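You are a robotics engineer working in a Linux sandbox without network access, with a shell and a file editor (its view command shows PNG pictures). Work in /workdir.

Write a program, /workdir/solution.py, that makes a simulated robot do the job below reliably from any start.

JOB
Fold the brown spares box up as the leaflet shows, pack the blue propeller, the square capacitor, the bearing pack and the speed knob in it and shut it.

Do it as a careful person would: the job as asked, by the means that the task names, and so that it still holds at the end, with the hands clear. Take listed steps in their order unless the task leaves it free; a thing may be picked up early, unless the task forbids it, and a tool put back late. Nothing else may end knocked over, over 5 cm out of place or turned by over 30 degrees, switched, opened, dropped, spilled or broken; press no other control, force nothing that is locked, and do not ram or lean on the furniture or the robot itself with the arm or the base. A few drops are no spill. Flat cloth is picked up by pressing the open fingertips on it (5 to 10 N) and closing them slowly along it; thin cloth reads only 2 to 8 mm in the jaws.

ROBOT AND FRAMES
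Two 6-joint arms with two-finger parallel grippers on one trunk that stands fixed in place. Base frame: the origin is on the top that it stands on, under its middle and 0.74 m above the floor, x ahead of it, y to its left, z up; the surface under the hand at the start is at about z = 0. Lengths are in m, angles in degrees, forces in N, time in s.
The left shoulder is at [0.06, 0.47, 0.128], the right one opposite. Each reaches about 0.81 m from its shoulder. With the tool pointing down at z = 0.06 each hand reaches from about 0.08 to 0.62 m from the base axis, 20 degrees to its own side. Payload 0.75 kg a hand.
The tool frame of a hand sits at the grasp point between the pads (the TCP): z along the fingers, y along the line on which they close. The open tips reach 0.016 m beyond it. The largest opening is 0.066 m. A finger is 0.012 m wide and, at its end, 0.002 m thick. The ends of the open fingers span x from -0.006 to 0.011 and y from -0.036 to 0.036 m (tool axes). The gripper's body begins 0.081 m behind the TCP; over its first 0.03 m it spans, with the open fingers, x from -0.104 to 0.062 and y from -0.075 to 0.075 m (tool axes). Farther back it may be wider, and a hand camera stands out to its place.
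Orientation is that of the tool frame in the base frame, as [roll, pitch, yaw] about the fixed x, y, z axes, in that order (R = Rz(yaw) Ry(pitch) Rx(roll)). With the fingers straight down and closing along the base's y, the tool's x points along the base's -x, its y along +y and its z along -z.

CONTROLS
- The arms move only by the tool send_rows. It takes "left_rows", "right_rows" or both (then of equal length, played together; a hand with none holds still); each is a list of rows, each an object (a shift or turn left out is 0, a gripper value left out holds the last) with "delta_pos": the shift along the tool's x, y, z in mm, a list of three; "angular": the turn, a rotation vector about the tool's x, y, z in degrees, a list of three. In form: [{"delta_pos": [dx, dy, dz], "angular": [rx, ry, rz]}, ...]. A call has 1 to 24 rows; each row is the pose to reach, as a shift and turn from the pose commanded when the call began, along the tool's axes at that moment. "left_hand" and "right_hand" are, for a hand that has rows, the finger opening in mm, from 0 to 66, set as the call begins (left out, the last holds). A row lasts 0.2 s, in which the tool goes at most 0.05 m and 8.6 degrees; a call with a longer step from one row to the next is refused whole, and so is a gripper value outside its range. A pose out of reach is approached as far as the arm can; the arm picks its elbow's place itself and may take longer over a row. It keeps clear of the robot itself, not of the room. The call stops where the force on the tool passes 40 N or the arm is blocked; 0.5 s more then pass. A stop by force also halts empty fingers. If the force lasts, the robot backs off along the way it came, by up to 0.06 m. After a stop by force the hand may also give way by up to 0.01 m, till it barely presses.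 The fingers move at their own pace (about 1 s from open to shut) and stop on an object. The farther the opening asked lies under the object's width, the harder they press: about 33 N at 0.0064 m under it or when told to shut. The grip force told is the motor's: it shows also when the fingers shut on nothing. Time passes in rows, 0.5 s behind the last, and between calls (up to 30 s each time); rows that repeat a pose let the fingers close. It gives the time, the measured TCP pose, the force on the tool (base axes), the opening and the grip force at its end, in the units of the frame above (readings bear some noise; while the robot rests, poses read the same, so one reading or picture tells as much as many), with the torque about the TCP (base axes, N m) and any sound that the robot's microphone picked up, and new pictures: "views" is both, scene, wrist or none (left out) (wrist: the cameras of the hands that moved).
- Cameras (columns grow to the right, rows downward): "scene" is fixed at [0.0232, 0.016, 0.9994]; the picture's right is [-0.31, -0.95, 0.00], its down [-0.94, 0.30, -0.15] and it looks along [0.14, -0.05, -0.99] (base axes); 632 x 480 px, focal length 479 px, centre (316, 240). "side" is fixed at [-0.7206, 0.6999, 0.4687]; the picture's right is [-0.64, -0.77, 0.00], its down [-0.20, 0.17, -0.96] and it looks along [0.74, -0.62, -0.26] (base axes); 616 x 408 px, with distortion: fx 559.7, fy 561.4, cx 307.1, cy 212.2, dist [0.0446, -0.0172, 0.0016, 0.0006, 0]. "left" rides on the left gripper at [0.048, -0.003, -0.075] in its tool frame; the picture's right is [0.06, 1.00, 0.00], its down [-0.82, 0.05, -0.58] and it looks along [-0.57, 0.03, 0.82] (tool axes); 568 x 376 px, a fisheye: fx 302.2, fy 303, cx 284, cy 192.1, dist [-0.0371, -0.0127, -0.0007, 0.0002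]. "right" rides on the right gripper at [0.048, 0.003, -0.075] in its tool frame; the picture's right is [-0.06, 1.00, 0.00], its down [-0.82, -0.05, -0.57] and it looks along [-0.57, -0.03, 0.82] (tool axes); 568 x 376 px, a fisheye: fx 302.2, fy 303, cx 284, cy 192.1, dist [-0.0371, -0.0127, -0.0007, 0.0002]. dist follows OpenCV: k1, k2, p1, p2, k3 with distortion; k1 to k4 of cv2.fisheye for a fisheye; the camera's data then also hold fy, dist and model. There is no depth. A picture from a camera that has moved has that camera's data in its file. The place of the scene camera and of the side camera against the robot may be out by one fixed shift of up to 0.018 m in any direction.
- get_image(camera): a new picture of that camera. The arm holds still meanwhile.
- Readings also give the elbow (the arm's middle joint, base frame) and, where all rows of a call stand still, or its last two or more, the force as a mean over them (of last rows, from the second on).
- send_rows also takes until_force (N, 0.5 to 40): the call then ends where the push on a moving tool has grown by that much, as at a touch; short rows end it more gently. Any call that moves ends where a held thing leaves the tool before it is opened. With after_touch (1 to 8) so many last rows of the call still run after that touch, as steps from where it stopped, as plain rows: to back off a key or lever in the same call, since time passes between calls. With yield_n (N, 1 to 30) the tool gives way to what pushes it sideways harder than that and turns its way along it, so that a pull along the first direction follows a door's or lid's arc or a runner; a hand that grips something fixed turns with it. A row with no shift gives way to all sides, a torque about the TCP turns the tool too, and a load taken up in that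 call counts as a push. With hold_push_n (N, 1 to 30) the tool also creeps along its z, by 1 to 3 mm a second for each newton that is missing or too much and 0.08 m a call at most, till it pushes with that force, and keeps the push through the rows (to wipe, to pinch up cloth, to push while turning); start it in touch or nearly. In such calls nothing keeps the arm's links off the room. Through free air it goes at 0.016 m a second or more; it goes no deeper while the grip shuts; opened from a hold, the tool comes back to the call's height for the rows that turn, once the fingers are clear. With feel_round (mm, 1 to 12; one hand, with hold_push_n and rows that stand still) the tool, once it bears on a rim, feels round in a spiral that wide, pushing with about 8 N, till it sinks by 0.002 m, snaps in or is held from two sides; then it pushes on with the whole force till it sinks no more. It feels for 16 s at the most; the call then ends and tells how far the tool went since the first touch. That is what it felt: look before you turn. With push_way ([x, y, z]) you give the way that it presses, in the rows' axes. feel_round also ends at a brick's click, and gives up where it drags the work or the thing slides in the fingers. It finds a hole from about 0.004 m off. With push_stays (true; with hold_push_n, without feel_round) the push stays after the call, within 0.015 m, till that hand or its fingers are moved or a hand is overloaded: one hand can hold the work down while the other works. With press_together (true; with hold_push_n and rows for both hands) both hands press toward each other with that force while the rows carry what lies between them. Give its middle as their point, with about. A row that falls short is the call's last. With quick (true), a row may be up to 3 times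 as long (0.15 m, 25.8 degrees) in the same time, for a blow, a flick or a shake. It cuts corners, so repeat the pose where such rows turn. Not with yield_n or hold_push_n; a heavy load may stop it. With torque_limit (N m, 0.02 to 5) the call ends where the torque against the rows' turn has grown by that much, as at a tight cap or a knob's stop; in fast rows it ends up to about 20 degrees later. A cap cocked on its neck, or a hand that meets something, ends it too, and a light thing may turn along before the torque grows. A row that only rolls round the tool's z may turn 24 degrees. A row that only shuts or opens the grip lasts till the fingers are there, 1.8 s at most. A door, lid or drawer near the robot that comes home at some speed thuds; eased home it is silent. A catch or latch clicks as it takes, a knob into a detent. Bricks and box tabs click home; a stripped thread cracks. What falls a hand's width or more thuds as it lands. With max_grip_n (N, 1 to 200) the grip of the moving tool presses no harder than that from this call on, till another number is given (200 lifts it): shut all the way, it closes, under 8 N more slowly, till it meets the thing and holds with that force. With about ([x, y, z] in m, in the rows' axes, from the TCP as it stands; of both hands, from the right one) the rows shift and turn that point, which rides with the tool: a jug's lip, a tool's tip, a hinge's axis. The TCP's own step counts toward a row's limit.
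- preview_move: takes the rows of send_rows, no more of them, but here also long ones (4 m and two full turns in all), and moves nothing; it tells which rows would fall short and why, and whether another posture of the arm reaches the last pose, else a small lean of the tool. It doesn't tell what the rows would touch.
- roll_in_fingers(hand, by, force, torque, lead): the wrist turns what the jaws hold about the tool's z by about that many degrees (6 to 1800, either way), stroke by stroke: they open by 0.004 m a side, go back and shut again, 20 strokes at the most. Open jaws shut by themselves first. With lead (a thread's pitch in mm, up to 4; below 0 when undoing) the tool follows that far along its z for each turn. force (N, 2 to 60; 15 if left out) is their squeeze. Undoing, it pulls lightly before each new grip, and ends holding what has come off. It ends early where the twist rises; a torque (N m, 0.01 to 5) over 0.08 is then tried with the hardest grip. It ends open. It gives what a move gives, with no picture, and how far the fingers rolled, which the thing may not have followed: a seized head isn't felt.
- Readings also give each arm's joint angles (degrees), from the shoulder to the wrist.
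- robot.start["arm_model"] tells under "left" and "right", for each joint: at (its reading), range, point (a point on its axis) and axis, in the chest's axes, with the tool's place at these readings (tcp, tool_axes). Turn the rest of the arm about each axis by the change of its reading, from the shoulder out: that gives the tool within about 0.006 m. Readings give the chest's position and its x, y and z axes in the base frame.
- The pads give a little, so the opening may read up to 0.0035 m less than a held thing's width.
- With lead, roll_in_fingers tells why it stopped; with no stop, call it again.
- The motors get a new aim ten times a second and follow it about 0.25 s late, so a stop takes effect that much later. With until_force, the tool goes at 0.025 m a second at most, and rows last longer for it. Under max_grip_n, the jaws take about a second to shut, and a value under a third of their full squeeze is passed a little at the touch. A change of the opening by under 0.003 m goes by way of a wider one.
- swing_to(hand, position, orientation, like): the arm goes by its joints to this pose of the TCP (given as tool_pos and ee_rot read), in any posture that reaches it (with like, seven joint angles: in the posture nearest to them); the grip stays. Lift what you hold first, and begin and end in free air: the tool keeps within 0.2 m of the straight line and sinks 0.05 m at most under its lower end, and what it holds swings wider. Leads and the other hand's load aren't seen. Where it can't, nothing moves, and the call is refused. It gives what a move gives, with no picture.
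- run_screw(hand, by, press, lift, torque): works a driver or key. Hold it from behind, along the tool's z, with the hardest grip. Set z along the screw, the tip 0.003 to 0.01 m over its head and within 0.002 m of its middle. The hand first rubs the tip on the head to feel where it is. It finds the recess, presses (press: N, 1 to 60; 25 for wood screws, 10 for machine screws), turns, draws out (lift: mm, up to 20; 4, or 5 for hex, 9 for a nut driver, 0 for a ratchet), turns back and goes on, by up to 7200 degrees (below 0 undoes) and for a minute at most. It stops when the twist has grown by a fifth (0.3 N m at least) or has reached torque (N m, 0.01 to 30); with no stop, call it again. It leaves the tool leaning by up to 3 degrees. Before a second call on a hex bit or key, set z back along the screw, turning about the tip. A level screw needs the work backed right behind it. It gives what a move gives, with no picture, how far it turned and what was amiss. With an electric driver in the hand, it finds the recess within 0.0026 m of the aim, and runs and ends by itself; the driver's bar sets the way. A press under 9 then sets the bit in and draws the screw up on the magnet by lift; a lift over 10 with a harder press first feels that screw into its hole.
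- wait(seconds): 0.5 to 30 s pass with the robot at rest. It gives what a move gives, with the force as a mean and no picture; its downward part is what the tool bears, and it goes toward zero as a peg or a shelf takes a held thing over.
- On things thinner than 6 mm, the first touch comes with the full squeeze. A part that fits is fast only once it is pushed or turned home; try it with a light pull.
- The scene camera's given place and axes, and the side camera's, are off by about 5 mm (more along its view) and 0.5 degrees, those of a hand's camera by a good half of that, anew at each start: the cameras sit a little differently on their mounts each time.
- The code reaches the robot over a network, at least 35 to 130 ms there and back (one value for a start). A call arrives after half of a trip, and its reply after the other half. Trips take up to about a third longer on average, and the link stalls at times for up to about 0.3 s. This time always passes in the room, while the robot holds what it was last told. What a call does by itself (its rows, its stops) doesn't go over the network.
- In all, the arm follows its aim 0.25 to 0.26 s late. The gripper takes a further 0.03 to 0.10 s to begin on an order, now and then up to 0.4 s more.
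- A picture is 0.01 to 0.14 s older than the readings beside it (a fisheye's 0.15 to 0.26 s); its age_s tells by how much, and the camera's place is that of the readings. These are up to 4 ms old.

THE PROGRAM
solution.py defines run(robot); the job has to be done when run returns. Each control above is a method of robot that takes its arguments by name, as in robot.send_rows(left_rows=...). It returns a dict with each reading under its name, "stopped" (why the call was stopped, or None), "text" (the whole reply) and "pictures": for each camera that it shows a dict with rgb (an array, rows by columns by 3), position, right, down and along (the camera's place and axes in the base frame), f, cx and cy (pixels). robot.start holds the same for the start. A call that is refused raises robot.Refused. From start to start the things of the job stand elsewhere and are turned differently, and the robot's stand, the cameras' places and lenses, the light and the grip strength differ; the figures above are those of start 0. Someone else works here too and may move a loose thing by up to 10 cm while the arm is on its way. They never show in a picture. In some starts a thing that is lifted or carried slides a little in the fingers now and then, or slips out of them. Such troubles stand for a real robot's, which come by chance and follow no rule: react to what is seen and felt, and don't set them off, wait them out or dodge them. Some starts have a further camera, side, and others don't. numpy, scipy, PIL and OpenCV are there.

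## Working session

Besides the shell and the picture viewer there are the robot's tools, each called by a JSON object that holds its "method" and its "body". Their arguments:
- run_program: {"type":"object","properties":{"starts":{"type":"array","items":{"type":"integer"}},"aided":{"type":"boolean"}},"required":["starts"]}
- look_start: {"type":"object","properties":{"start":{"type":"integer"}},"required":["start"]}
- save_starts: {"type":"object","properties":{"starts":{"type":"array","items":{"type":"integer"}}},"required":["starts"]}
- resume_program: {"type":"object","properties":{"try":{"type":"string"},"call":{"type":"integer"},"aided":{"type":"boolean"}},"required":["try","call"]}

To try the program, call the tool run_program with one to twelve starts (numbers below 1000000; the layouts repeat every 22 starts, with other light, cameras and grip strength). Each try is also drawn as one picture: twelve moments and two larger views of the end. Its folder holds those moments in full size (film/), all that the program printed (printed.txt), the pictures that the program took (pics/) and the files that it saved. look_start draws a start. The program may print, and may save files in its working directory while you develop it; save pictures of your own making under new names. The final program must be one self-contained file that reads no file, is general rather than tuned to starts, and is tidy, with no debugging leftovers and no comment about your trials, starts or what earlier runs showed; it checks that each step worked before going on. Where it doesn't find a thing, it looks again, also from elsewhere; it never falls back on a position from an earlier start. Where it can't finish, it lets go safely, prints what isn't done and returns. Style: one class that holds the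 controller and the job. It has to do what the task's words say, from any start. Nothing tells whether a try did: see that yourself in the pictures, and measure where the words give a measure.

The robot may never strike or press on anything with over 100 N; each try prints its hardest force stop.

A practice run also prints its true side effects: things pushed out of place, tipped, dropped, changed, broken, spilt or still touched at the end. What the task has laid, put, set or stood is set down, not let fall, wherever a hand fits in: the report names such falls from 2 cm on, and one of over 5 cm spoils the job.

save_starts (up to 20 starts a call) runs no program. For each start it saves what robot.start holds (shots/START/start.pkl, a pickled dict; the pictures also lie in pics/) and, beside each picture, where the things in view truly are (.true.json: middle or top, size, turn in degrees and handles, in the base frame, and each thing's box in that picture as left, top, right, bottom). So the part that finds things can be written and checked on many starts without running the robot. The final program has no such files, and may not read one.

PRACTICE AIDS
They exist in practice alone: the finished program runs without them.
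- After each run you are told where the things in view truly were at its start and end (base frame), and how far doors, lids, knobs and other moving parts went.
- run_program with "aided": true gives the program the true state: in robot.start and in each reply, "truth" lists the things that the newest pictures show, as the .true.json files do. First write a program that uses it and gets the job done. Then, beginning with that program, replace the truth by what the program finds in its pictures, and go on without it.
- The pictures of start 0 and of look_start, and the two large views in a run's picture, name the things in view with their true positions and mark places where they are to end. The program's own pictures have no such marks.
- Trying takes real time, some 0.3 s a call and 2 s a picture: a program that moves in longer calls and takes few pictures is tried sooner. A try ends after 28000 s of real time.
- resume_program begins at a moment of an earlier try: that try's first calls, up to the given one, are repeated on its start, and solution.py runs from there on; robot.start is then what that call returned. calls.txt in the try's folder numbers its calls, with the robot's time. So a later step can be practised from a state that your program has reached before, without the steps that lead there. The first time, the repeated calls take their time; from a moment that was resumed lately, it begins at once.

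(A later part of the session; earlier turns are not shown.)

```bash
cd /workdir && sed -n 420,800p dev/main.py
```

```text
    def let_go(self, h):
        """Frees a hand from whatever it was doing and takes it up, as far as that is possible."""
        for motion in (lambda: self.go(h, push=NO_FORCE, grip=self.opening(h) + 14, hold=3),
                       lambda: self.go(h, drawn_back(self.here(h), 45), speed=60),
                       lambda: self.rise(h, 110), lambda: self.anchor(h)):
            with contextlib.suppress(Trouble):
                motion()

    def persist(self, attempt, failure, tries=4):
        """Repeats attempt(number of the try) until it tells of success."""
        for number in range(tries):
            try:
                if attempt(number):
                    return
            except Trouble as trouble:
                print(f"Trying again, because {trouble}.")
                for h in HANDS:
                    self.let_go(h)
        raise Trouble(failure)

    def stand_by(self, h):
        end = FRONT if h == self.front else BACK
        self.rise(h, 150)
        self.travel(h, hand([265, 420 * end, 190], 0), speed=200)

    def stand_back(self):
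        for h in HANDS:
            self.stand_by(h)

    # ------------------------------------------------------------------ seeing

    @staticmethod
    def grey_of(rgb):
        """The tint in which a camera shows grey things."""
        pixels = cv2.blur(np.float32(rgb), (5, 5)).reshape(-1, 3)
        light = pixels.mean(1)
        grey = (light > 25) & (np.ptp(pixels, axis=1) < 0.34 * light)
        return np.median(pixels[grey] / light[grey, None], 0)

    def picture(self, name):
        view = dict(self.robot.get_image(camera=name)["pictures"][name], name=name, place=self.place)
        seat = self.mirror @ pose(1000 * np.array(view["position"]), squared([view[k] for k in ("right", "down", "along")]))
        if name in HANDS:
            view.update(joints=self.read_joints(name), opening=self.opening(name))
            seat = inv(self.read_pose(name)) @ seat
        return self.develop(dict(view, seat=seat))

    def develop(self, view):
        """Adds colour channels to a view; "card" is 1 on card, -1 off it and 0 where a gripper may hide it."""
        red, green, blue = cv2.split(cv2.GaussianBlur(np.float32(view["rgb"] / self.grey[view["name"]]), (0, 0), 0.8))
        light = red + green + blue
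        warm = (red - blue) / (light + 10)
        dark = light < 0.5 * np.percentile(light, 75)
        card = np.clip((warm - 0.075) / 0.035, -1, 1)
        card[(card < 0) & (dark | (warm < -0.08))] = 0
        return dict(view, light=light, warm=warm, green=(green - red) / (light + 10), dark=dark, card=card)

    def camera(self, view):
        name = view["name"]
        m = view["seat"] @ twist(self.mount[name])
        return self.chain(name, view["joints"] + self.offset[name])[0] @ m if name in HANDS else m

    def pixels(self, view, points):
        """Where bench-frame points show in a picture."""
        x, y, z = np.moveaxis(at(inv(self.camera(view)), points), -1, 0)
        k = view.get("dist", np.zeros(5))
        if view.get("model") == "fisheye":
            r = np.hypot(x, y) + 1e-9
            t = np.minimum(np.arctan2(r, z), 1.45)
            s = t * np.polyval([*k[3::-1], 1], t * t) / r
            a, b = x * s, y * s
        else:
            a, b = x / z, y / z
            r2 = a * a + b * b
            s = np.polyval([k[4], k[1], k[0], 1], r2)
            a, b = (a * s + 2 * k[2] * a * b + k[3] * (r2 + 2 * a * a), b * s + 2 * k[3] * a * b + k[2] * (r2 + 2 * b * b))
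        return np.stack([view["f"] * a + view["cx"], view.get("fy", view["f"]) * b + view["cy"]], -1)

    def from_above(self, view, image, grid):
        """An image of a view resampled on a grid of points; NaN outside the picture and behind the fingers."""
        top = cv2.remap(np.float32(image), np.float32(self.pixels(view, grid)), None, cv2.INTER_LINEAR, borderValue=np.nan)
        if view["name"] in HANDS:
            x, y, z = np.moveaxis(at(inv(self.camera(view)), grid) @ view["seat"][:3, :3].T, -1, 0)
            top[((x < -0.38 * z) & (45 * abs(y) > (8 - view["opening"] / 2) * x)) | (np.hypot(x, y) > 1.2 * z)] = np.nan
        return top

    @staticmethod
    def match(evidence, grid, outlines, yaws, margin):
        """The score (2 at best) and the x, y and yaw at which a shape has most evidence inside and least around it."""
        evidence = cv2.GaussianBlur(np.nan_to_num(evidence), (0, 0), 1.0)
        reach = int((max(np.linalg.norm(o, axis=1).max() for o in outlines) + margin) / CELL) + 2
        best = (-np.inf, None)
        for yaw in yaws:
            inside = np.zeros((2 * reach + 1,) * 2, np.uint8)
            for outline in outlines:
                fill(inside, outline @ rot(Z, yaw)[:2, :2].T / CELL + reach)
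            around = (cv2.distanceTransform(1 - inside, cv2.DIST_L2, 5) < margin / CELL) & (inside == 0)
            scores = cv2.filter2D(evidence, -1, inside / inside.sum() - around / around.sum(), borderType=cv2.BORDER_CONSTANT)
            if scores.max() > best[0]:
                best = (scores.max(), np.array([*grid.reshape(-1, 3)[scores.argmax(), :2], yaw]))
        return best

    def panel(self, name, **angles):
        """Takes points of the flat blank to where they are in the box frame, at the known or the given angles."""
        parent, point, axis, _ = PANELS[name]
        if parent is None:
            return np.eye(4)
        return self.panel(parent, **angles) @ hinge([*point, 1.5], axis, angles.get(name, self.angle(name)))

    def angle(self, name):
        return self.fold[name][0]

    def card_edges(self, place):
        """Points along every panel's edge, on its outer and on its inner face, and the edge's direction."""
        frames = [lying(*place) @ self.panel(name) for name in EDGES]
        faces = [np.vstack([at(m, p + z * Z) for m, (p, _) in zip(frames, EDGES.values())]) for z in (0, 3)]
        return np.array(faces), np.vstack([way @ m[:3, :3].T for m, (_, way) in zip(frames, EDGES.values())])

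    def silhouette(self, view):
        mask = np.zeros(view["card"].shape, np.uint8)
        for face in self.pixels(view, self.card_edges(view["place"])[0]):
            for outline in np.split(face, np.cumsum([len(p) for p, _ in EDGES.values()])[:-1]):
                fill(mask, outline)
        return mask

    def find_edges(self, view, reach):
        """Pairs points on the model's silhouette with card edges within reach pixels of them."""
        faces, ways = self.card_edges(view["place"])
        uv, mask = self.pixels(view, faces), self.silhouette(view)
        across = unit(self.pixels(view, faces[0] + ways) - uv[0])[:, ::-1] * [1, -1]
        index, normal = np.tile(np.arange(len(ways)), 2), np.vstack([across, -across])
        face = (uv[:, index] * normal).sum(-1).argmax(0)
        start = uv[face, index]

        def probe(image, steps, order):
            spots = start[:, None] + np.array(steps)[:, None] * normal[:, None]
            return map_coordinates(np.float32(image), [spots[..., 1], spots[..., 0]], order=order, cval=np.nan)

        keep = (probe(mask, [-4, -2, 2, 4, 7], 0) == [1, 1, 0, 0, 0]).all(1)
        index, normal, face, start = index[keep], normal[keep], face[keep], start[keep]
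        steps = np.arange(-reach - 4, reach + 5)
        warm, card = probe(np.clip(view["warm"], -0.02, 0.17), steps, 1), probe(view["card"], steps, 1)
        drop = np.nan_to_num(warm[:, 3:-5] - warm[:, 5:-3])
        good = (card[:, :-8] > 0.3) & (card[:, 8:] < -0.5) & (drop > 0.015)
        k = (drop * good * (1 - 0.5 * (steps[4:-4] / reach) ** 2))[:, 1:-1].argmax(1) + 1
        before, peak, after = (drop[np.arange(len(k)), k + j] for j in (-1, 0, 1))
        shift = k - reach + np.clip(0.5 * (after - before) / np.maximum(2 * peak - before - after, 1e-6), -1, 1)
        keep = good[np.arange(len(k)), k]
        return face[keep], index[keep], (start + shift[:, None] * normal)[keep], normal[keep]

    def fit(self, views, unknowns, reaches):
        """Adjusts arrays in place, each given with its spread, until the model's edges lie on the pictures'.

        Returns the share of the edges that then fit, for each view.
        """
        slots = [(array, i) for array, _ in unknowns for i in range(len(array))]
        spread = np.concatenate([np.broadcast_to(s, len(array)) for array, s in unknowns])
        moved = np.zeros(len(slots))

        def misses():
            faces = {key: self.card_edges(place)[0] for key, place in {id(v["place"]): v["place"] for v in views}.items()}
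            return [((found - self.pixels(v, faces[id(v["place"])][face, index])) * normal).sum(1)
                    for v, (face, index, found, normal) in zip(views, pairs)]

        for reach in reaches:
            pairs = [self.find_edges(v, reach if v["name"] in HANDS else max(3, reach // 2)) for v in views]
            miss, slopes = np.concatenate(misses()), []
            for array, i in slots:
                array[i] += 0.01
                slopes.append((miss - np.concatenate(misses())) / 0.01)
                array[i] -= 0.01
            jac, step = np.array(slopes).T, np.zeros(len(slots))
            for scale in (reach, reach / 2, reach / 4, reach / 6):
                weight = 0.1 / (1 + ((miss - jac @ step) / max(scale, 1)) ** 2)
                step = np.linalg.solve(jac.T @ (jac * weight[:, None]) + np.diag(spread ** -2.),
                                       jac.T @ (weight * miss) - moved / spread ** 2)
            for (array, i), change in zip(slots, step):
                array[i] += change
            moved += step
        return np.array([(abs(m) < 2.5).sum() / (len(m) + 5) for m in misses()])

    def survey(self, h, *creases):
        """Measures where the box is, and the angles of creases, each given as (panel, expected, least, most)."""
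        self.go(h, hold=2)
        views = [self.picture(h), self.picture("scene")]
        for name, expected, _, _ in creases:
            self.fold[name][0] = expected
        for reaches in ((16, 10, 6), (70, 50, 30, 16, 10)):
            self.fit(views, [(self.place, [20, 20, 8])], reaches)
            for name, expected, least, most in creases:
                def cover(angle):
                    self.fold[name][0] = angle
                    return sum((v["card"] * self.silhouette(v)).sum() for v in views) - 4 * abs(angle - expected)

                self.fold[name][0] = max([expected, *range(least, most + 1, 4)], key=cover)
            unknowns = [(self.place, [20, 20, 8]), *((self.fold[crease[0]], 6) for crease in creases)]
            if self.fit(views, unknowns, (16, 10, 6, 4)).min() > 0.6:
                return
        raise Trouble("the box does not look as it should")

    def look_from(self, h, point, distance, attitudes):
        """Aims a hand's camera at a point in the first handy attitude (yaw, lean, tilt); None if there is none."""
        for yaw, lean, tilt in attitudes:
            m = hand(point, yaw, lean, 0, tilt) @ pose(TIP - [48, 0, -75] - distance * unit([-0.4, 0, 1]))
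            if self.is_handy(h, m) and self.sprawl(m) < 150:
                self.travel(h, m, grip={h: 66}, hold=3)
                return self.picture(h)
        return None

    @staticmethod
    def sprawl(m):
        """How far the gripper sticks out toward the things that stand along the long sides of the bench."""
        body = at(m, np.vstack([HULL, TIP]))
        return (abs(body[:, 0] - 150) - 0.7 * body[:, 2]).max()

    # ------------------------------------------------------------------ getting ready

    def find_blank(self):
        """Finds the flat blank in the scene picture, with the arms out of the way."""
        self.stand_back()
        for _ in range(3):
            view = self.picture("scene")
            score, place = self.match(self.from_above(view, view["card"], BENCH), BENCH,
                                      [np.array(p[3]) for p in PANELS.values()], range(-180, 180, 4), 25)
            if score > 0.9:
                self.place = view["place"] = place
                self.fit([view], [(place, 20)], (20, 12, 6))
                return view
        raise Trouble("the flat box is not in sight")

    def calibrate(self, attitudes):
        """Finds the blank, and from pictures of it the errors of the joint readings and of the cameras' mounts."""
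        for _ in range(3):
            views = [self.find_blank()]
            for h, end in ((self.front, FRONT), (self.back, BACK)):
                for yaw, lean, tilt, out, distance in attitudes:
                    point = np.clip(at(self.box, [0, 40 + end * out, 0]), [130, -200, 0], [220, 30 + 100 * (end + 1), 0])
                    views.append(self.look_from(h, point, distance, [(-end * yaw, -end * (lean + more), tilt * share)
                                                                     for more, share in ((0, 1), (12, 0.5), (25, 0))]))
                self.stand_by(h)
            views = [v for v in views if v]
            places = {id(v["place"]): v["place"] for v in self.album + views}
            unknowns = [*((place, 30) for place in places.values()), (self.mount["scene"], [15] * 3 + [0.6] * 3)]
            for h in HANDS:
                unknowns += [(self.offset[h], 2), (self.mount[h], [2] * 3 + [0.3] * 3)]
            before = [array.copy() for array, _ in unknowns]
            shares = self.fit(self.album + views, unknowns, (60, 45, 30, 20, 12, 8, 5, 4))
            if np.percentile(shares[-len(views):], 20) > 0.6:
                self.album += views
                self.place = self.place.copy()
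                return
            for (array, _), old in zip(unknowns, before):
                array[:] = old
        raise Trouble("the pictures of the flat box do not agree")

    def get_bearings(self):
        for h in HANDS:
            self.anchor(h)
        self.find_blank()
        if abs(self.place[2]) > 90:
            self.build_arms(-1)
        self.calibrate([(0, 0, 20, 130, 300), (45, 25, -15, 90, 290), (90, -10, 0, 150, 280), (140, 25, 10, 90, 290),
                        (75, 15, 25, 110, 320)])

    # ------------------------------------------------------------------ the spares

    def spot(self, view, names, around, reach):
        """The best match for each named spare within reach of a point; also notes where the bench is bare."""
        low = np.maximum(0, (around[:2] - reach - BENCH[0, 0, :2]) / CELL).astype(int)
        window = np.s_[low[1]:low[1] + int(2 * reach / CELL), low[0]:low[0] + int(2 * reach / CELL)]
        grid = BENCH[window] + 11 * Z
        light, warm, green = (self.from_above(view, view[k], grid) for k in ("light", "warm", "green"))
        grey = (abs(warm) < 0.06) & (abs(green) < 0.04)
        light = light / np.median(np.append(light[grey & (self.from_above(view, view["dark"], grid) < 0.5)], 400))
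        unprinted = cv2.morphologyEx(np.nan_to_num(light, nan=1), cv2.MORPH_OPEN, np.ones((9, 9), np.uint8))
        printed = cv2.dilate(cv2.blur(1 - unprinted / np.fmax(light, unprinted + 0.01), (9, 9)), np.ones((21, 21), np.uint8))
        nearby = cv2.medianBlur(np.uint8(100 * np.where(grey, np.clip(unprinted, 0.1, 2), 1.1)), 71) / 100
        neutral = (0.08 - np.maximum(abs(warm), abs(green))) / 0.02
        signs = {"blue propeller": (-warm - 0.12) / 0.05,
                 "bearing pack": np.minimum(green - 0.06, green + warm - 0.01) / 0.03,
                 "square capacitor": np.min([(0.62 - unprinted / nearby) / 0.1, (printed - 0.15) / 0.1, neutral], 0),
                 "speed knob": np.minimum((light - 1.15) / 0.08, neutral)}
        self.bare[window] |= grey & (light > 0.65) & (light < 1.25)
        found = {}
        for name in names:
            sign = np.nan_to_num(np.clip(signs[name], -1, 1))
            sign = cv2.morphologyEx(np.float32(sign), cv2.MORPH_CLOSE, np.ones((5, 5), np.uint8))
            found[name] = self.match(sign, grid, [SPARES[name]["outline"]], range(0, SPARES[name]["period"], 5), 8)
        return found

    def look_down(self, point, distance, slant=0):
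        tilts = sorted((0, -15, 15, -28, 28), key=lambda tilt: abs(tilt - slant))
        attitudes = [(yaw, lean, tilt) for lean in (-10, 5, 20, -30) for tilt in tilts for yaw in (90, 45, 135)]
        return self.look_from(self.front, np.array([*point[:2], 0]), distance, attitudes)

    def search(self, names):
        """Looks over the bench in front of the box, and farther afield while a spare is still missing."""
        near = [(260, -420), (300, -220), (180, -130), (70, -220), (180, -320)]
        wide = [(-20, -250), (120, -20), (300, -20), (420, -200), (420, -400), (280, -560)]
        best = dict.fromkeys(names, (0, None))
        self.bare[:] = False
        self.rise(self.front, 150)
        for point in np.array(near + wide, float):
            if tuple(point) in wide and all(best[name][0] > SPARES[name]["sure"] for name in names):
                break
            view = self.look_down(point, 330)
            for name, found in self.spot(view, names, point, 220).items() if view else ():
                best[name] = max(best[name], found, key=lambda f: f[0])
        for name, (score, place) in best.items():
            if score < SPARES[name]["likely"]:
                raise Trouble(f"the {name} is not in sight")
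            self.spares[name] = place

    def locate(self, name):
        """Looks closely at a spare, from several sides if a lamp glares on it, and follows it if it has been moved."""
        for _ in range(3):
            before = 0
            for slant in (0, -24, 24, 0):
                last = self.spares[name]
                view = self.look_down(last, 220, slant * (before < SPARES[name]["sure"]))
                score, place = self.spot(view, [name], last, 170)[name] if view else (0, None)
                if score > SPARES[name]["likely"]:
                    agrees = np.linalg.norm(place[:2] - last[:2]) < 20
                    self.spares[name] = last if agrees and score < before - 0.1 else place
                    if agrees and (before or score > SPARES[name]["sure"]):
                        return
                    before = score
            self.search([name])
        raise Trouble(f"the {name} cannot be seen well enough")

    def best_grasp(self, name, upright):
        """The roomiest handy grasp as (pose, width), or None; an upright one suits the spare's place in the box."""
        x, y, yaw = self.spares[name]
        others = [at(lying(*place), along_outline(SPARES[other]["outline"])[0])[:, :2]
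                  for other, place in self.spares.items() if other != name]
        others = np.vstack([*others, spun([(42, 0)], 36), self.arm[self.front]["point"][0][:2] + spun([(100, 0)], 90)])
        across = [(way, width) for way, width in SPARES[name]["across"] if not upright or width == SPARES[name]["across"][0][1]]
        grasps = []
        for (way, width), flip, lean in itertools.product(across, (-90, 90), (0,) if upright else (0, 20, -20, 35, -35)):
            m = hand([x, y, GRASP_HEIGHT], yaw + way + flip)
            m = hinge([x, y, GRASP_HEIGHT], m[:3, 1], lean) @ m
            tips = at(m, TIP + np.outer([-1, 1], Y) * (width / 2 + 12))[:, None, :2]
            room = np.linalg.norm(others - tips, axis=2).min()
            turn = np.linalg.norm(turn_of(inv(self.goal(self.front)) @ m))
            grasps.append((abs(lean) + width + turn / 10 + 6 * max(0, 15 - room) + max(0, self.sprawl(m) - 170), m, width))
        return next(((m, width) for _, m, width in sorted(grasps, key=lambda g: g[0]) if self.is_handy(self.front, m)), None)

    def pick(self, name, grasp):
        """Grips a spare and returns the tool's pose relative to it."""
        h, (m, width) = self.front, grasp
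        self.travel(h, pose(55 * Z) @ m, grip={h: 66}, hold=3)
        score, place = self.spot(self.picture(h), [name], self.spares[name], 90)[name]
        if score > 0.95 and np.linalg.norm((place - self.spares[name])[:2]) > 12:
            raise Trouble(f"the {name} has moved")
        self.move({h: pose(25 * Z) @ m}, grip={h: width + 15}, speed=60)
        self.move({h: m}, speed=40, hold=1)
        self.move({}, grip={h: 0}, hold=4)
        if self.opening(h) < 12:
            raise Trouble(f"the {name} is not between the fingers")
        return inv(lying(*self.spares[name])) @ m

    def carry(self, name, path):
        """Takes the held spare along tool poses and sets it down at the last, or else back where it was."""
        h, behind = self.front, [self.goal(self.front)]
        try:
            for m in [pose(36 * Z) @ behind[0], *path[:-1], pose(34 * Z) @ path[-1], pose(8 * Z) @ path[-1]]:
                self.travel(h, m, speed=110, carrying=name)
                behind.insert(0, m)
                if self.opening(h) < 12:
                    raise Trouble(f"the {name} has slipped out")
            behind = path[-1:]
        finally:
            if self.opening(h) > 12:
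                self.move({h: behind}, speed=30, hold=2)
                self.move({}, grip={h: self.opening(h) + 8}, hold=3)
            self.spares[name][:2] = at(self.tool(h), TIP)[:2]
        self.move({h: pose(60 * Z) @ path[-1]}, speed=80)

    @staticmethod
    def cross_out(cells, place, outline):
        fill(cells, (at(lying(*place), np.insert(outline, 2, 0, 1)) - BENCH[0, 0]) / CELL, 0)
```

```bash
cd /workdir && sed -n 800,1120p dev/main.py
```

```text
        fill(cells, (at(lying(*place), np.insert(outline, 2, 0, 1)) - BENCH[0, 0]) / CELL, 0)

    def work_room(self, places):
        """For each point of the bench, the distance to the room that the blank needs at these places."""
        free = np.ones(BENCH.shape[:2], np.uint8)
        for place, outline in itertools.product(places, [p[3] for p in PANELS.values()] + [FINGER_ROOM]):
            self.cross_out(free, place, outline)
        return cv2.distanceTransform(free, cv2.DIST_L2, 5) * CELL

    def free_spot(self, name, room, ignored=()):
        """A bare spot for a spare that is easy to reach and clear of the room and of other spares; or None."""
        x, y, radius = BENCH[..., 0], BENCH[..., 1], SPARES[name]["radius"]
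        covered = [distance_to(place) < SPARES[spare]["radius"] + 10 for spare, place in self.spares.items()]
        bare = cv2.morphologyEx(np.uint8(np.any([self.bare, *covered], 0)), cv2.MORPH_CLOSE, np.ones((5, 5), np.uint8))
        for other in self.spares.keys() - {name, *ignored}:
            self.cross_out(bare, self.spares[other], SPARES[other]["outline"])
        gap = np.minimum(cv2.distanceTransform(bare, cv2.DIST_L2, 5) * CELL, room - 8) - radius
        allowed = ((gap > 5) & (distance_to(self.arm[self.front]["point"][0]) > 200)
                   & (x > 0) & (x < self.bench_end - 35) & (y > -515) & (y < -150))
        merit = np.where(allowed, np.minimum(gap, 15) - distance_to(self.spares[name]) / 50 - 8 * (x < 60), -np.inf)
        return BENCH.reshape(-1, 3)[merit.argmax()] if allowed.any() else None

    def next_move(self, name, room):
        """The spare to move, and where to, so as to get this one out of the room: itself, or one that blocks it."""
        others = [other for other in SPARES if other != name]
        for blockers in (group for size in range(len(SPARES)) for group in itertools.combinations(others, size)):
            spot = self.free_spot(name, room, blockers)
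            if spot is not None:
                wider = np.minimum(room, distance_to(spot) - SPARES[name]["radius"])
                moves = [*((other, self.free_spot(other, wider)) for other in blockers), (name, spot)]
                if all(to is not None for _, to in moves):
                    return moves[0]
        raise Trouble(f"there is no room to put the {name} aside")

    def park(self, wanted, room):
        """Puts a spare aside, or else one that blocks it; tells whether it was the wanted one."""
        name, _ = self.next_move(wanted, room)
        self.locate(name)
        still, spot = self.next_move(wanted, room)
        if still != name:
            return False
        grasp = self.best_grasp(name, upright=False)
        if grasp is None:
            raise Trouble(f"the {name} is out of reach")
        held = inv(lying(*self.spares[name])) @ grasp[0]
        places = [np.array([*spot[:2], self.spares[name][2] + turn]) for turn in (0, -30, 30, -60, 60, -90, 90, -135, 135)]
        place = next((p for p in places if self.is_handy(self.front, lying(*p) @ held)), None)
        if place is None:
            raise Trouble(f"the spot for the {name} is out of reach")
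        self.pick(name, grasp)
        self.carry(name, [lying(*place) @ held])
        self.spares[name] = place
        return name == wanted

    def clear_bench(self):
        """Puts aside the spares that lie where the blank will be slid and folded, the largest first."""
        for _ in range(4):
            self.search(list(SPARES))
            self.bench_end = max(self.bench_end, self.card_edges(self.place)[0][..., 0].max(),
                                 *(place[0] + 15 for place in self.spares.values()))
            room = self.work_room(np.linspace(self.place, WORK_PLACE, 12))
            cells = {name: np.int32((p[:2] - BENCH[0, 0, :2]) / CELL) for name, p in self.spares.items()}
            in_the_way = [name for name, (i, j) in cells.items() if room[j, i] < SPARES[name]["radius"] + 8]
            if not in_the_way:
                return
            for name in sorted(in_the_way, key=lambda name: -SPARES[name]["radius"]):
                self.persist(lambda _: self.park(name, room), f"the {name} could not be put aside", 8)
        raise Trouble("the spares stay in the way")

    def slide_blank(self, number):
        """Slides the blank, under two fingertips, to where both hands reach all of it."""
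        if number:
            self.find_blank()
        self.rise(self.front, 110)
        self.travel(self.front, hand(at(self.box, [0, -140, 0]) * [0.5, 1, 0] + [95, 0, 130], 90, 20), grip={self.front: 66})
        self.survey(self.front)
        if (abs(self.place - WORK_PLACE) < np.multiply([4, 6, 1.5], 1 + number / 4)).all():
            return True
        paths = {}
        for h, y, leans in ((self.front, -140, (20, 35)), (self.back, 110, (-20, 0, 12, 24))):
            spot = [np.clip(170 - at(self.box, [0, y, 0])[0], -60, 60), y, 3]
            points = [at(lying(*place), spot) for place in np.linspace(self.place, WORK_PLACE, 5)]
            lean = next((a for a in leans if self.is_handy(h, hand(points[0], 0, a))), leans[-1])
            paths[h] = [hand(p, 0, lean) for p in points]
            self.travel(h, pose(100 * Z) @ paths[h][0], grip={h: 0})
        self.move({h: pose(15 * Z) @ path[0] for h, path in paths.items()}, speed=100)
        self.move({h: path[0] for h, path in paths.items()}, speed=40)
        force = 9 + 2 * number
        self.move({}, push=dict.fromkeys(HANDS, -force * Z))
        self.move(paths, speed=30, hold=1,
                  push={h: force * (0.5 * unit(path[-1][:3, 3] - path[0][:3, 3]) - Z) for h, path in paths.items()})
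        self.move({}, push=dict.fromkeys(HANDS, NO_FORCE))
        self.move({h: pose(60 * Z) @ path[-1] for h, path in paths.items()}, speed=80)
        return False

    def position_blank(self):
        self.persist(self.slide_blank, "the flat box does not slide to the middle", 7)
        self.calibrate([(0, 0, 25, 130, 260), (0, 35, -25, 130, 240), (50, -15, -20, 150, 230), (100, 0, 0, 170, 200),
                        (150, 20, 10, 110, 260), (90, 45, 0, 60, 230), (60, 15, 30, 60, 300), (-45, 10, 0, 130, 240)])

    # ------------------------------------------------------------------ holding the box

    def hover(self, h, m, grip):
        """Goes over the walls to a box-frame pose."""
        self.rise(h, np.clip(at(m, TIP)[2], 70, 150))
        self.travel(h, self.box @ m, grip={h: grip})

    def inspect(self, h, *creases):
        """Surveys the box from above the end of it that is nearest to the hand."""
        _, y, z = self.card_edges((0, 0, 0))[0].T
        more = max(0, z.max() - 55)
        self.hover(h, hand([0, y.min() + 10 + 0.8 * more, 150 + more], 90, more / 8) if h == self.front
                   else hand([0, y.max() - 30, 295], -90), 66)
        self.survey(h, *creases)

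    def press(self, h, x, y, force):
        """Holds the box down with shut fingertips on its floor."""
        lean = 22 if h == self.front else -32
        self.hover(h, hand([x, y, 70], 0, lean), 0)
        self.go(h, hand([x, y, 5], 0, lean), speed=60)
        self.go(h, push=-force * Z)

    def feel_bench(self, h, m):
        """The height that is read with the fingertips on the bench at m."""
        self.go(h, pose(8 * Z) @ m, speed=60)
        self.go(h, pose(-3 * Z) @ m, speed=20, hold=2)
        return self.tip(h)[2]

    def expect_card(self, h, what, layers=1):
        if not -2.3 < self.opening(h) - 3 * layers < 3:
            raise Trouble(f"{what} is not between the fingers")

    def release(self, h, opening=30, distance=45):
        if self.push[h].any():
            self.go(h, push=NO_FORCE)
        self.go(h, grip=opening, hold=2)
        self.go(h, drawn_back(self.here(h), distance), speed=100)

    def clasp(self, x):
        """Holds the box by its finished front wall."""
        h, m = self.front, hand([x, -75.8, 34], 0, tilt=x / 4)
        self.hover(h, pose(40 * Z) @ m, 36)
        self.go(h, m, speed=60)
        self.go(h, grip=6, hold=3)
        self.expect_card(h, "the front wall", 3)
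        self.go(h, push=-10 * Z)

    # ------------------------------------------------------------------ the walls

    def pinch_side(self, d, number):
        """Gets a flat side off the bench by its front ear, pinched from edge to edge with one tip in the slit.

        The hold is slight, so the side is raised in stages, between which the crease relaxes.
        """
        h = self.front

        def ear(x, y, z):
            return hand([d * x, y, z], 90 + 5 * d)

        self.hover(h, ear(114, -144, 70), 44)
        self.go(h, ear(114, -144, 30))
        self.survey(h)
        y, z = -133 + (0, -1.5, 1.5)[number % 3], self.feel_bench(h, ear(114, -144, 0))
        self.go(h, [ear(114, -144, z + 1.8), ear(109, -142, z + 1.8), ear(109, -137, z + 1.5), ear(109.5, y, z + 1)],
                speed=15, push=-d * X)
        self.go(h, ear(109.5, y, z), push=-3 * Z)
        self.go(h, grip=0, hold=6)
        crease, m = ([d * 86.5, 0, 1.5], -d * Y), ear(109.5, y, z + 0.3)
        for start, end in itertools.pairwise((0, 17, 26, 35, 44)):
            if self.opening(h) < 25:
                raise Trouble("the ear is not between the fingers")
            self.go(h, arc(*crease, start, end, m), push=NO_FORCE, carrying="ear")
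            self.pause(4)
        self.go(h, arc(*crease, 44, 27, m))
        self.release(h, 42, 40)

    def fold_side(self, d, number):
        h, side = self.front, ("side", d)

        def behind(angle, radius=38):
            return hand(at(hinge([d * 86.5, 0, 1.5], -d * Y, angle), [d * (86.5 + radius), -45, 0]), 90, 25, -24 * d)

        self.inspect(h, (side, self.angle(side), 0, 96))
        self.press(self.back, 15 * d, 55, 20)
        if self.angle(side) < 14:
            self.pinch_side(d, number)
        self.hover(h, pose([0, -40, 55]) @ behind(8, 52), 52)
        self.go(h, [pose(55 * Z) @ behind(8, 52), behind(8, 52)], speed=70)
        self.go(h, [behind(10, 44), behind(30, 40), behind(50), behind(70)], speed=50, push=rot(-d * Y, 70) @ Z * 2)
        self.go(h, [behind(a) for a in (90, 110, 125, 135, 146)], speed=50, push=rot(-d * Y, 135) @ Z * 4, hold=2)
        self.pause(SETTING_TIME)
        self.go(h, [behind(120), behind(100), behind(80, 40), behind(60, 46)], speed=50, push=NO_FORCE)
        self.inspect(h, (side, 83, 0, 96))
        return self.angle(side) > 72

    def fold_ear(self, h, d, e):
        def ear(angle, radius=43):
            return hinge([d * 87.5, e * 75.7, 0], d * e * Z, angle) @ hand([d * 87, e * (75.7 + radius), 33], -90 * d * e)

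        self.hover(h, pose(40 * Z) @ ear(28, 30), 66)
        self.go(h, ear(28, 30), speed=60)
        self.go(h, ear(28), speed=20, grip=0, hold=4)
        self.expect_card(h, "the ear")
        self.go(h, [ear(a) for a in np.linspace(28, 159, 22)])
        self.pause(SETTING_TIME)
        self.go(h, [ear(a) for a in np.linspace(159, 96, 11)])
        self.expect_card(h, "the ear")
        self.release(h, 20)
        self.inspect(h, (("ear", d, e), 92, 0, 40))
        return self.angle(("ear", d, e)) > 60

    def fold_sides(self):
        for d in (FAR, NEAR):
            self.persist(lambda number: self.fold_side(d, number), "a side does not stand up", 10)

    def fold_front_ears(self):
        def fold(_):
            self.inspect(self.front)
            self.press(self.back, 0, 68, 20)
            return self.fold_ear(self.front, d, FRONT)

        for d in (FAR, NEAR):
            self.persist(fold, "a front ear does not stay in")

    def under_front(self, angle, x=40):
        return hand(at(self.panel("front", front=angle), [x, -168, 0]), 0, 40)

    def scoop_front(self, number):
        """The back hand tips the box up by a side, so that the front hand gets under the flat front wall."""
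        wall = hand([88, 0, 34], -90, -25)
        lift = arc([-88, 0, 0], -Y, 0, 13 + number, wall)
        self.hover(self.front, hand([68, -215, 70], 0, 45), 0)
        self.hover(self.back, pose(40 * Z) @ wall, 40)
        self.go(self.back, wall, speed=60)
        self.go(self.back, grip=0, hold=4)
        self.expect_card(self.back, "the side")
        self.go(self.back, lift, speed=40)
        self.go(self.front, [hand([68, -215, 7], 0, 45), hand([68, -166, 7], 0, 45)], speed=60)
        self.go(self.back, [*lift[::-1], wall], speed=40)
        self.go(self.back, push=-16 * Z)
        self.go(self.front, [self.under_front(a, 68) for a in (15, 30, 45, 60)], speed=50)
        self.pause(5)
        self.go(self.front, [self.under_front(30, 68), hand([68, -205, 40], 0, 40)], speed=80)
        self.release(self.back)
        self.inspect(self.front, ("front", 25, 0, 60))

    def raise_front(self, number):
        h = self.front
        self.inspect(h, ("front", self.angle("front"), 0, 80))
        if self.angle("front") < 14:
            self.scoop_front(number)
        self.press(self.back, 0, 55, 20)
        self.hover(h, hand([40, -200, 100], 0, 40), 0)
        self.go(h, [hand([40, -195, 8], 0, 40), *map(self.under_front, (6, 20, 40, 60, 75, 90))], speed=70)
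        self.pause(6)
        self.go(h, [self.under_front(70), self.under_front(40), hand([40, -190, 50], 0, 40)], speed=80)
        self.inspect(h, ("front", 45, 0, 80))
        return self.angle("front") > 37

    def crease_rim(self, number):
        """Bends the rim beforehand, in slightly open jaws, so that rolling it will not force the front wall in."""
        def forked(front, roll, opening=10):
            return hand(at(self.panel("front", front=front), [0, -121, 3]), 0, 90 - front - roll, opening / 2)

        h = self.front
        if number:
            self.inspect(h, ("front", 45, 0, 80), ("rim", 0, 0, 70))
            self.press(self.back, 0, 55, 20)
        start = self.angle("front"), self.angle("rim")
        self.hover(h, drawn_back(forked(*start, 0), 80), 36)
        self.go(h, forked(*start, 0), speed=60)
        self.go(h, forked(*start), grip=10, hold=3)
        self.go(h, [forked(*angles) for angles in np.linspace(start, [22, 97], 10)])
        self.pause(SETTING_TIME)
        self.go(h, forked(26, 54))
        self.release(h, 30, 70)
        self.inspect(h, ("front", 28, 0, 80), ("rim", 48, 0, 70))
        return self.angle("rim") > 25

    def roll_inner_wall(self):
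        """One finger backs the front wall, while the other rolls the inner wall over the ears and draws it in.

        If the inner wall's edge sticks on the floor, the wrist rocks to lift it.
        """
        h = self.front
        self.hover(h, hand([0, -205, 85], 0, 30, -24), 48)
        self.go(h, [hand([0, y, z], 0, lean, -24) for y, z, lean in
                    ((-205, 26, 30), (-180, 22, 32), (-160, 30, 38), (-106, 27, 48), (-83, 42, 48))], speed=55)
        for y, z, lean, roll in ((-83, 42, 35, 65), (-83, 38, 18, 90), (-86, 33, 5, 112)):
            self.go(h, hand([0, y, z], 0, lean, -24), spin=25, push=rot(X, -roll) @ Y * 5)
        for roll in (122, 133, 144, 154):
            spot = at(self.panel("inner", front=90, rim=95, inner=roll - 95), [0, -170, 0])
            width = spot[1] + 82
            self.go(h, grip=width, hold=1)
            self.go(h, hand(spot, 0, -3, width / 2), speed=40, push=-6 * np.sin(np.radians(roll)) * Z)
        self.go(h, hand([0, -69, 14], 0, -3), speed=30)
        for _ in range(3):
            self.go(h, hand([0, -75, 11], 0, -2), speed=30, grip=0, hold=4, push=NO_FORCE)
            self.pause(4)
            if self.opening(h) < 12:
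                break
            self.go(h, hand([0, -73, 14], 0, 10), speed=30, hold=2)
        self.expect_card(h, "the rolled front wall", 3)

    def seat_rim(self):
        """Presses the rolled wall's tabs home and tells whether its rim is then at the right height."""
        self.hover(self.front, hand([0, -73, 70], 90), 20)
        self.go(self.front, hand([0, -73, 53], 90), speed=40)
        self.go(self.front, push=-25 * Z, hold=8)
        return 48 < self.tip(self.front)[2] < 54

    def lock_front_wall(self, number):
        """Rolls the wall, strokes it downward until its tabs click, and presses them home."""
        h, self.clicked = self.front, False
        if number:
            self.inspect(h, ("front", 50, 10, 90), ("rim", 50, 0, 90))
            self.press(self.back, 0, 55, 20)
        if self.angle("front") < 80:
            self.roll_inner_wall()
            for width in itertools.takewhile(lambda _: not self.clicked, (7.5, 6.5, 5.5)):
                self.go(h, grip=12, hold=3)
```

```bash
cd /workdir && sed -n 1120,1400p dev/main.py; cat tools/items.py; cat tools/off.py
```

```text
                self.go(h, grip=12, hold=3)
                self.go(h, hand([0, -75.8, 30], 0), speed=30)
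                self.go(h, grip=width, hold=3)
                self.go(h, hand([0, -75.8, 22], 0), speed=10, push=-16 * Z)
                self.go(h, hand([0, -75.8, 28], 0), push=NO_FORCE)
            self.go(h, grip=30, hold=3)
        seated = self.seat_rim()
        for name in ("rim", "inner", ("side", FAR), ("side", NEAR)):
            self.fold[name][0] = 89.5
        self.inspect(h, ("front", 90, 40, 90))
        return seated and self.angle("front") > 80

    def finish_front_wall(self):
        self.persist(self.crease_rim, "the inner wall does not bend")
        self.persist(self.lock_front_wall, "the inner wall does not lock")

    def fold_back_ears(self):
        def fold(_):
            self.inspect(self.front)
            self.clasp(-55 * d)
            folded = self.fold_ear(self.back, d, BACK)
            self.release(self.front)
            return folded

        self.hover(self.back, hand([0, 200, 100], 0), 66)
        for d in (FAR, NEAR):
            self.persist(fold, "a back ear does not stay in")

    # ------------------------------------------------------------------ the lid

    def inspect_lid(self, *creases):
        self.inspect(self.back, ("back", self.angle("back"), 0, 70), ("lid", self.angle("lid"), 0, 70), *creases)
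        return self.angle("back"), self.angle("lid")

    def inspect_tray(self, *creases):
        self.hover(self.back, ABOVE_LID, 66)
        self.inspect(self.front, *creases)

    def shift_box(self, place):
        """Takes hold of the front wall and slides the box to a place."""
        self.inspect_tray()
        self.clasp(0)
        self.go(self.front, push=NO_FORCE)
        m, self.place = self.here(self.front), place.copy()
        self.go(self.front, m, speed=40, spin=10)
        self.go(self.front, push=-10 * Z)
        self.survey(self.front)

    def raise_back(self, number):
        """The front hand tips the box forward; the back hand takes the flap and pulls the back wall up, taut."""
        def tipped(angle):
            return hinge([0, -80.7, 0], X, angle)

        def flap(tip, back, lag=0):
            return tipped(tip) @ self.panel("lid", back=back, lid=0) @ hand([0, 296, 1.5], 0, -90 - lag)

        def floor(tip, z):
            return tipped(tip) @ hand([0, 25, z], 0, 25 - tip)

        f, h = self.front, self.back
        slope = np.clip(np.dot(self.inspect_lid(), [1, 0.8]), 0, 34)
        tip = 34 - slope
        self.shift_box(LID_PLACES[NEAR])
        self.travel(h, self.box @ hand([0, 300, 200], 0, -10))
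        self.go(h, drawn_back(flap(tip, slope - 2), 45))
        self.go(f, [tipped(a) @ self.here(f) for a in np.linspace(0, tip, 7)], spin=20)
        self.go(h, flap(tip, slope - 2), speed=60)
        self.go(h, grip=0, hold=5)
        self.expect_card(h, "the flap")
        self.release(f)
        self.go(f, floor(tip, 60), grip=0)
        self.go(f, floor(tip, 5), speed=60)
        stages = np.linspace([tip, slope], [0, 44], 7)
        self.move({f: [self.box @ floor(t, 3) for t, _ in stages], h: [self.box @ flap(*stage) for stage in stages]},
                  speed=25, push={f: -4 * Z, h: self.box[:3, :3] @ [0, 3, 3]})
        self.go(f, push=-18 * Z)
        for back in (62, 81, 100):
            self.go(h, [flap(0, back - 9, 8), flap(0, back, 10)], push=rot(X, back + 15) @ Y * 6)
        self.pause(SETTING_TIME)
        self.go(h, [flap(0, back) for back in (90, 80, 70, 60, 53)], push=NO_FORCE)
        self.release(h, 50, 50)
        self.rise(f)
        self.fold["back"][0], self.fold["lid"][0] = 44, 8
        return self.inspect_lid()[0] > 30

    def steady(self, place):
        """Has the front hand hold the box down at a place where the back hand has room for its work."""
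        if not self.push[self.front].any():
            self.inspect_tray()
        if (abs(self.place - place) > [8, 12, 2.5]).any():
            self.shift_box(place)
            self.release(self.front)
        if not self.push[self.front].any():
            self.press(self.front, 0, 25, 18)

    def turn_wing(self, d, number):
        """Grips a wing's outer corner from beyond the lid and rolls it in."""
        h, wing, corner = self.back, ("wing", d), np.array([d * 112, 247, 1.5])
        self.steady(LID_PLACES[d])
        self.inspect_lid((wing, self.angle(wing), 0, 100))
        lid, crease = self.panel("lid"), ([d * 81.7, 0, 1.5], -d * Y)
        m = hinge(corner, Z, -22 * d) @ hand(corner, 90 - 90 * d, -90)
        first = self.panel(wing) @ m
        self.go(h, [ABOVE_LID, pose(70 * lid[:3, 2]) @ drawn_back(first, 60), drawn_back(first, 50)], grip=50)
        self.go(h, first, speed=70)
        self.go(h, grip=0, hold=5)
        self.expect_card(h, "the wing")
        self.go(h, lid @ arc(*crease, self.angle(wing), 159 + number, m))
        self.pause(SETTING_TIME)
        self.go(h, lid @ arc(*crease, 159 + number, 94, m))
        self.release(h, 30, 70)
        self.go(h, ABOVE_LID)
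        self.inspect_lid((wing, 92, 0, 100))
        return self.angle(wing) > 86

    def fold_wings(self):
        for d in (FAR, NEAR):
            self.persist(lambda number: self.turn_wing(d, number), "a wing does not stay in")

    def fold_flap(self, number):
        """Turns the flap in.  It is left short of square, so that it will spring against the front wall."""
        self.steady(LID_PLACES[NEAR])
        h, back, m = self.back, self.inspect_lid(("flap", self.angle("flap"), 0, 90))[0], hand([0, 299, 1.5], 0, -90)

        def behind(back, flap, lean, opening):
            return hand(at(self.panel("flap", back=back, flap=flap), [0, 302, 0]), 0, lean, opening / 2)

        self.go(h, [ABOVE_LID, self.panel("flap") @ drawn_back(m, 60)], grip=60)
        self.go(h, self.panel("flap") @ m, speed=70)
        self.go(h, grip=0, hold=5)
        self.expect_card(h, "the flap")
        self.go(h, [self.panel("flap", back=b, flap=f) @ m for b, f in np.linspace([back, self.angle("flap")], [22, 88], 12)])
        self.go(h, behind(24, 100, 10, 14), grip=14)
        self.go(h, behind(28, 110, -5, 50), grip=50, hold=2)
        self.go(h, [behind(30, f, -5, 50) for f in (120, 130, 138 + 4 * number)], speed=40)
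        self.pause(SETTING_TIME)
        self.go(h, [behind(32, f, -5, 50) for f in (110, 80, 60)], speed=40)
        self.release(h, 50, 50)
        self.stand_by(h)
        self.inspect(self.front, ("back", 30, 0, 70), ("flap", 76, 0, 100))
        return self.angle("flap") > 62

    def pack(self, name):
        h, spare = self.front, SPARES[name]
        self.inspect(h)
        self.locate(name)
        grasp = self.best_grasp(name, upright=True)
        if grasp is None:
            self.park(name, self.work_room([self.place]))
            return False
        held, (x, y, yaw) = self.pick(name, grasp), spare["goal"]
        m = min((pose(3 * Z) @ lying(x, y, yaw + turn) @ held for turn in range(0, 360, spare["period"])),
                key=lambda m: abs(turn_of(inv(m) @ hand(Z, spare["hand"]))[2]))
        outside = -97 - spare["radius"] - y
        way = [pose([-0.3 * x, back, up]) @ m for back, up in ((outside, 33), (outside, 59), (-0.3 * y, 59))]
        self.carry(name, self.box @ [*way, m])
        self.rise(h, 110)
        self.locate(name)
        outline = at(inv(self.box) @ lying(*self.spares[name]), np.insert(spare["outline"], 2, 0, 1))
        return (abs(outline) < [82, 70, 1]).all()

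    def pack_spares(self):
        for name in SPARES:
            self.persist(lambda _: self.pack(name), f"the {name} is not in the box", 8)

    def astride(self, lid, gap=3):
        """Open jaws with one fingertip on the lid and the other behind the upright back wall."""
        p = at(self.panel("lid", back=90, lid=lid), [0, 184 - lid / 15, 0])
        return hand(p, 0, -np.degrees(np.arccos((80.6 + gap - p[1]) / 66)), -33)

    @staticmethod
    def before(*points, opening=0):
        """Front-hand poses that put the upper fingertip at these (y, z), pointing at the front of the box."""
        return [hand([0, y, z], 0, 52, opening / 2) for y, z in points]

    def lid_turn(self):
        """How far the lid has come round from lying open; 180 is shut."""
        return self.angle("back") + self.angle("lid")

    def swing_lid(self):
        """The back hand brings the back wall up and the lid most of the way over, and ends astride them."""
        def behind(back, lid, radius, lean, opening=0):
            return hand(at(self.panel("lid", back=back, lid=lid), [0, 127.1 + radius, 0]), 0, lean, -opening / 2)

        h, back = self.back, min(self.angle("back"), 30)
        if self.lid_turn() < 75:
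            self.go(h, grip=0)
            self.go(h, [behind(back, -10, 175, -24), behind(back, -10, 135, -40)])
            self.go(h, [behind(60, 10, 125, -40), behind(85, 12, 115, -35), behind(88, 28, 80, -37)], speed=70)
            self.go(h, behind(90, 40, 45, -38, 66), speed=50, grip=66)
        else:
            self.go(h, [hand([0, 175, 170], 0, -30, -33), hand([0, 140, 80], 0, -48, -33)])
        self.go(h, [self.astride(44, 10), self.astride(53), self.astride(62)], speed=35)

    def tuck_flap(self):
        """The front hand sees how high the lid stands, pushes the middle of the flap in and leads it past the rim."""
        f, h = self.front, self.back
        self.go(f, self.before((-105, 35)), speed=50, grip=0)
        self.go(h, self.astride(69), speed=20, push=-2 * Z, hold=2)
        self.fold["back"][0], self.fold["lid"][0] = 90, max(69, self.lid_turn() - 90)
        self.fit([self.picture(f)], [(self.fold["lid"], 4)], (40, 24, 12, 6))
        _, y, z = at(self.panel("lid"), [0, 275, 1.5])
        z = max(z - 20, 56)
        self.go(f, self.before((-103, z), (y - 3, z)), speed=30, push=3 * Y)
        self.move({f: self.box @ self.before((-68, 56)), h: self.box @ self.astride(83, 1)}, speed=20)
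        self.go(f, self.before((-75, 59), (-100, 80)), push=NO_FORCE)

    def shut_lid(self, number):
        """Shuts the lid from wherever it stands; while it is wide open, the front hand holds the box by the rim."""
        f, h = self.front, self.back
        if not number:
            self.inspect_tray()
            self.seat_rim()
        elif self.is_shut():
            return True
        elif self.lid_turn() < 145:
            self.inspect_tray(("back", 48, 10, 60), ("lid", 42, 0, 70))
        self.hover(h, ABOVE_LID, 66)
        self.hover(f, *self.before((-120, 100)), 10)
        if self.lid_turn() < 145:
            self.go(f, self.before((-110, 80), (-86, 55), (-75, 55), (-75, 51), opening=10), speed=30)
            self.go(f, push=-16 * Z)
            self.swing_lid()
            self.go(f, push=NO_FORCE)
            self.go(f, self.before((-85, 55), (-100, 60), opening=10), speed=50)
        else:
            self.swing_lid()
        self.tuck_flap()
        self.go(h, self.astride(90, 1), speed=20, push=-4 * Z)
        if self.tip(h)[2] > at(self.here(h), TIP)[2] + 3 + 2 * number:
            raise Trouble("the lid does not go down")
        self.pause(15)
        self.hover(h, ABOVE_LID, 66)
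        self.pause(8)
        return self.is_shut()

    def is_shut(self):
        """Looks at the lid from the front and then, more closely, along its top."""
        self.fold["flap"][0] = 86
        self.inspect(self.front, ("back", 88, 20, 90), ("lid", 92, 0, 90))
        if self.lid_turn() > 160:
            self.hover(self.back, hand([0, 140, 60], -90, -25), 66)
            self.survey(self.back, ("lid", 92, 70, 90))
        return self.lid_turn() > 177

    # ------------------------------------------------------------------ the job

    def steps(self):
        return [("find the flat box", self.get_bearings),
                ("make room for it", self.clear_bench),
                ("slide it between the arms", self.position_blank),
                ("fold the sides up", self.fold_sides),
                ("fold the front ears in", self.fold_front_ears),
                ("fold the front wall up", lambda: self.persist(self.raise_front, "the front wall does not come up")),
                ("roll the inner wall in", self.finish_front_wall),
                ("fold the back ears in", self.fold_back_ears),
                ("fold the back wall up", lambda: self.persist(self.raise_back, "the back wall does not come up")),
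                ("fold the wings in", self.fold_wings),
                ("fold the flap in", lambda: self.persist(self.fold_flap, "the flap does not stay in")),
                ("pack the spares", self.pack_spares),
                ("shut the lid", lambda: self.persist(self.shut_lid, "the lid does not stay shut")),
                ("take the hands away", self.stand_back)]

    def run(self):
        steps = self.steps()
        for i, (_, step) in enumerate(steps):
            try:
                step()
            except Trouble as trouble:
                print(f"Stopped, because {trouble}. Not done: {'; '.join(what for what, _ in steps[i:])}.")
                break
        for h in HANDS:
            self.let_go(h)


def run(robot):
    BoxPacker(robot).run()
# offline evaluation of spot(): python3 tools/items.py runs...
import sys;sys.path.insert(0,'/workdir/tools')
from off import *
N=[n for n in SPARES if os.environ.get('I','') in n];res={n:[] for n in N}
for r in [d for a in sys.argv[1:] for d in sorted(glob.glob(f'/workdir/runs/{a}*'))]:
    o=Off(os.path.basename(r));P=[p for p in o.pics if any(w in p['where'] for w in('search','locate','pick'))];P=P[:36]+[p for p in P[36:] if 'search' not in p['where']][:14]
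    for p in P:
        v=o.view(p);o.place=p['place'];o.fold=p['fold'];C=o.camera(v);T=C@inv(v['seat']);d=T[:3,:3]@unit([-.4,0,1]);c=C[:3,3]-d*C[2,3]/d[2]
        for n,(sc,pl) in o.spot(v,N,c,220 if 'search' in p['where'] else 170).items():
            ts=[q['truth'][n] for q in o.pics if n in q['truth']]
            if not ts: 
                from lay import things
                ts=[dict(things(int(r.split('start')[1])%22)[n],n=0)]
            t=min(ts,key=lambda t:abs(t['n']-p['n']));x=at(o.mirror,np.array(t['centre'])*1000)
            def crop(x):
                g=np.dstack(np.meshgrid(x[0]+np.arange(-40,40.),x[1]-o.mirror[1,1]*np.arange(-40,40.),[11.]));im=cv2.remap(v['rgb'],np.float32(o.pixels(v,g)),None,1)[...,::-1].copy();cv2.putText(im,'%d'%(sc*100),(0,10),0,.4,(0,0,255));return im
            vis=np.isfinite(o.from_above(v,v['light'],x+np.array([[[0,0,0],[20,0,0],[-20,0,0],[0,20,0],[0,-20,0.]]]))).all() and abs(x-c)[:2].max()<150
            res[n].append((np.linalg.norm(pl[:2]-x[:2])<18,sc,vis,crop(pl),crop(x),np.linalg.norm(pl[:2]-x[:2]),'search' in p['where']))
    del o
rows=[]
for n,R in res.items():
    tr=sorted([x for x in R if x[0] and x[2]],key=lambda x:x[1]);fa=sorted([x for x in R if not x[0]],key=lambda x:-x[1]);mi=[x for x in fa if x[2]]
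    print(n,'true',len(tr),[int(100*x[1]) for x in tr[:8]],'med',int(100*tr[len(tr)//2][1]),'false',[int(100*x[1]) for x in fa[:8]],'missed',len(mi),'err close',np.percentile([x[5] for x in tr if not x[6]],[50,90,100]))
    L=[x[3] for x in tr[:6]]+[x[3] for x in fa[:5]]+[x[4] for x in mi[:4]];rows.append(np.hstack(L+[L[0]*0]*(15-len(L))))
cv2.imwrite('/workdir/view/a.png',np.vstack(rows))
# offline helpers on a run's pics.pkl
import sys,pickle,glob,os;sys.path[:0]=['/workdir/dev']
from spy import *
import dbg
class Off(BoxPacker):
    def __init__(s,run):
        s.dir=sorted(glob.glob(f'/workdir/runs/{run}*'))[-1];d=pickle.load(open(s.dir+'/pics.pkl','rb'));s.__dict__.update(d);s.bare=np.zeros(BENCH.shape[:2],bool)
    def view(s,p):
        v=dict(p,rgb=cv2.imdecode(p['jpg'],1));return s.develop(v)
    def at_n(s,n): return next(p for p in s.pics if p['n']>=n)
    def truth(s,p):
        B=s.mirror@dbg.truebox(p['truth']);y=B[:3,1];sg=int(s.mirror[1,1]);N={'FW':'front','WT':'rim','IW':'inner','BW':'back','LID':'lid','FL':'flap'}
        for c,d in(('R',sg),('L',-sg)): N.update({c+'S':('side',d),c+'W':('wing',d),c+'FE':('ear',d,-1),c+'BE':('ear',d,1)})
        return np.array([B[0,3],B[1,3],np.degrees(np.arctan2(-y[0],y[1]))]),{N[k]:t['now'] for k,t in p['truth'].items() if k in N}
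    def draw(s,v,sc=2):
        im=cv2.resize(v['rgb'][...,::-1],None,fx=sc,fy=sc,interpolation=cv2.INTER_CUBIC);P=lambda p:tuple(int(round((x+.5)*sc-.5)) for x in np.clip(p,-9999,9999))
        F=s.card_edges(v['place'])[0]
        for p in s.pixels(v,F).reshape(-1,2): cv2.circle(im,P(p),0,(255,255,0),1)
        face,index,found,normal=s.find_edges(v,4);m=((found-s.pixels(v,F[face,index]))*normal).sum(1)
        for p,e in zip(found,m): cv2.circle(im,P(p),2,(0,255,0) if abs(e)<2.5 else (0,0,255),-1)
        return im
```

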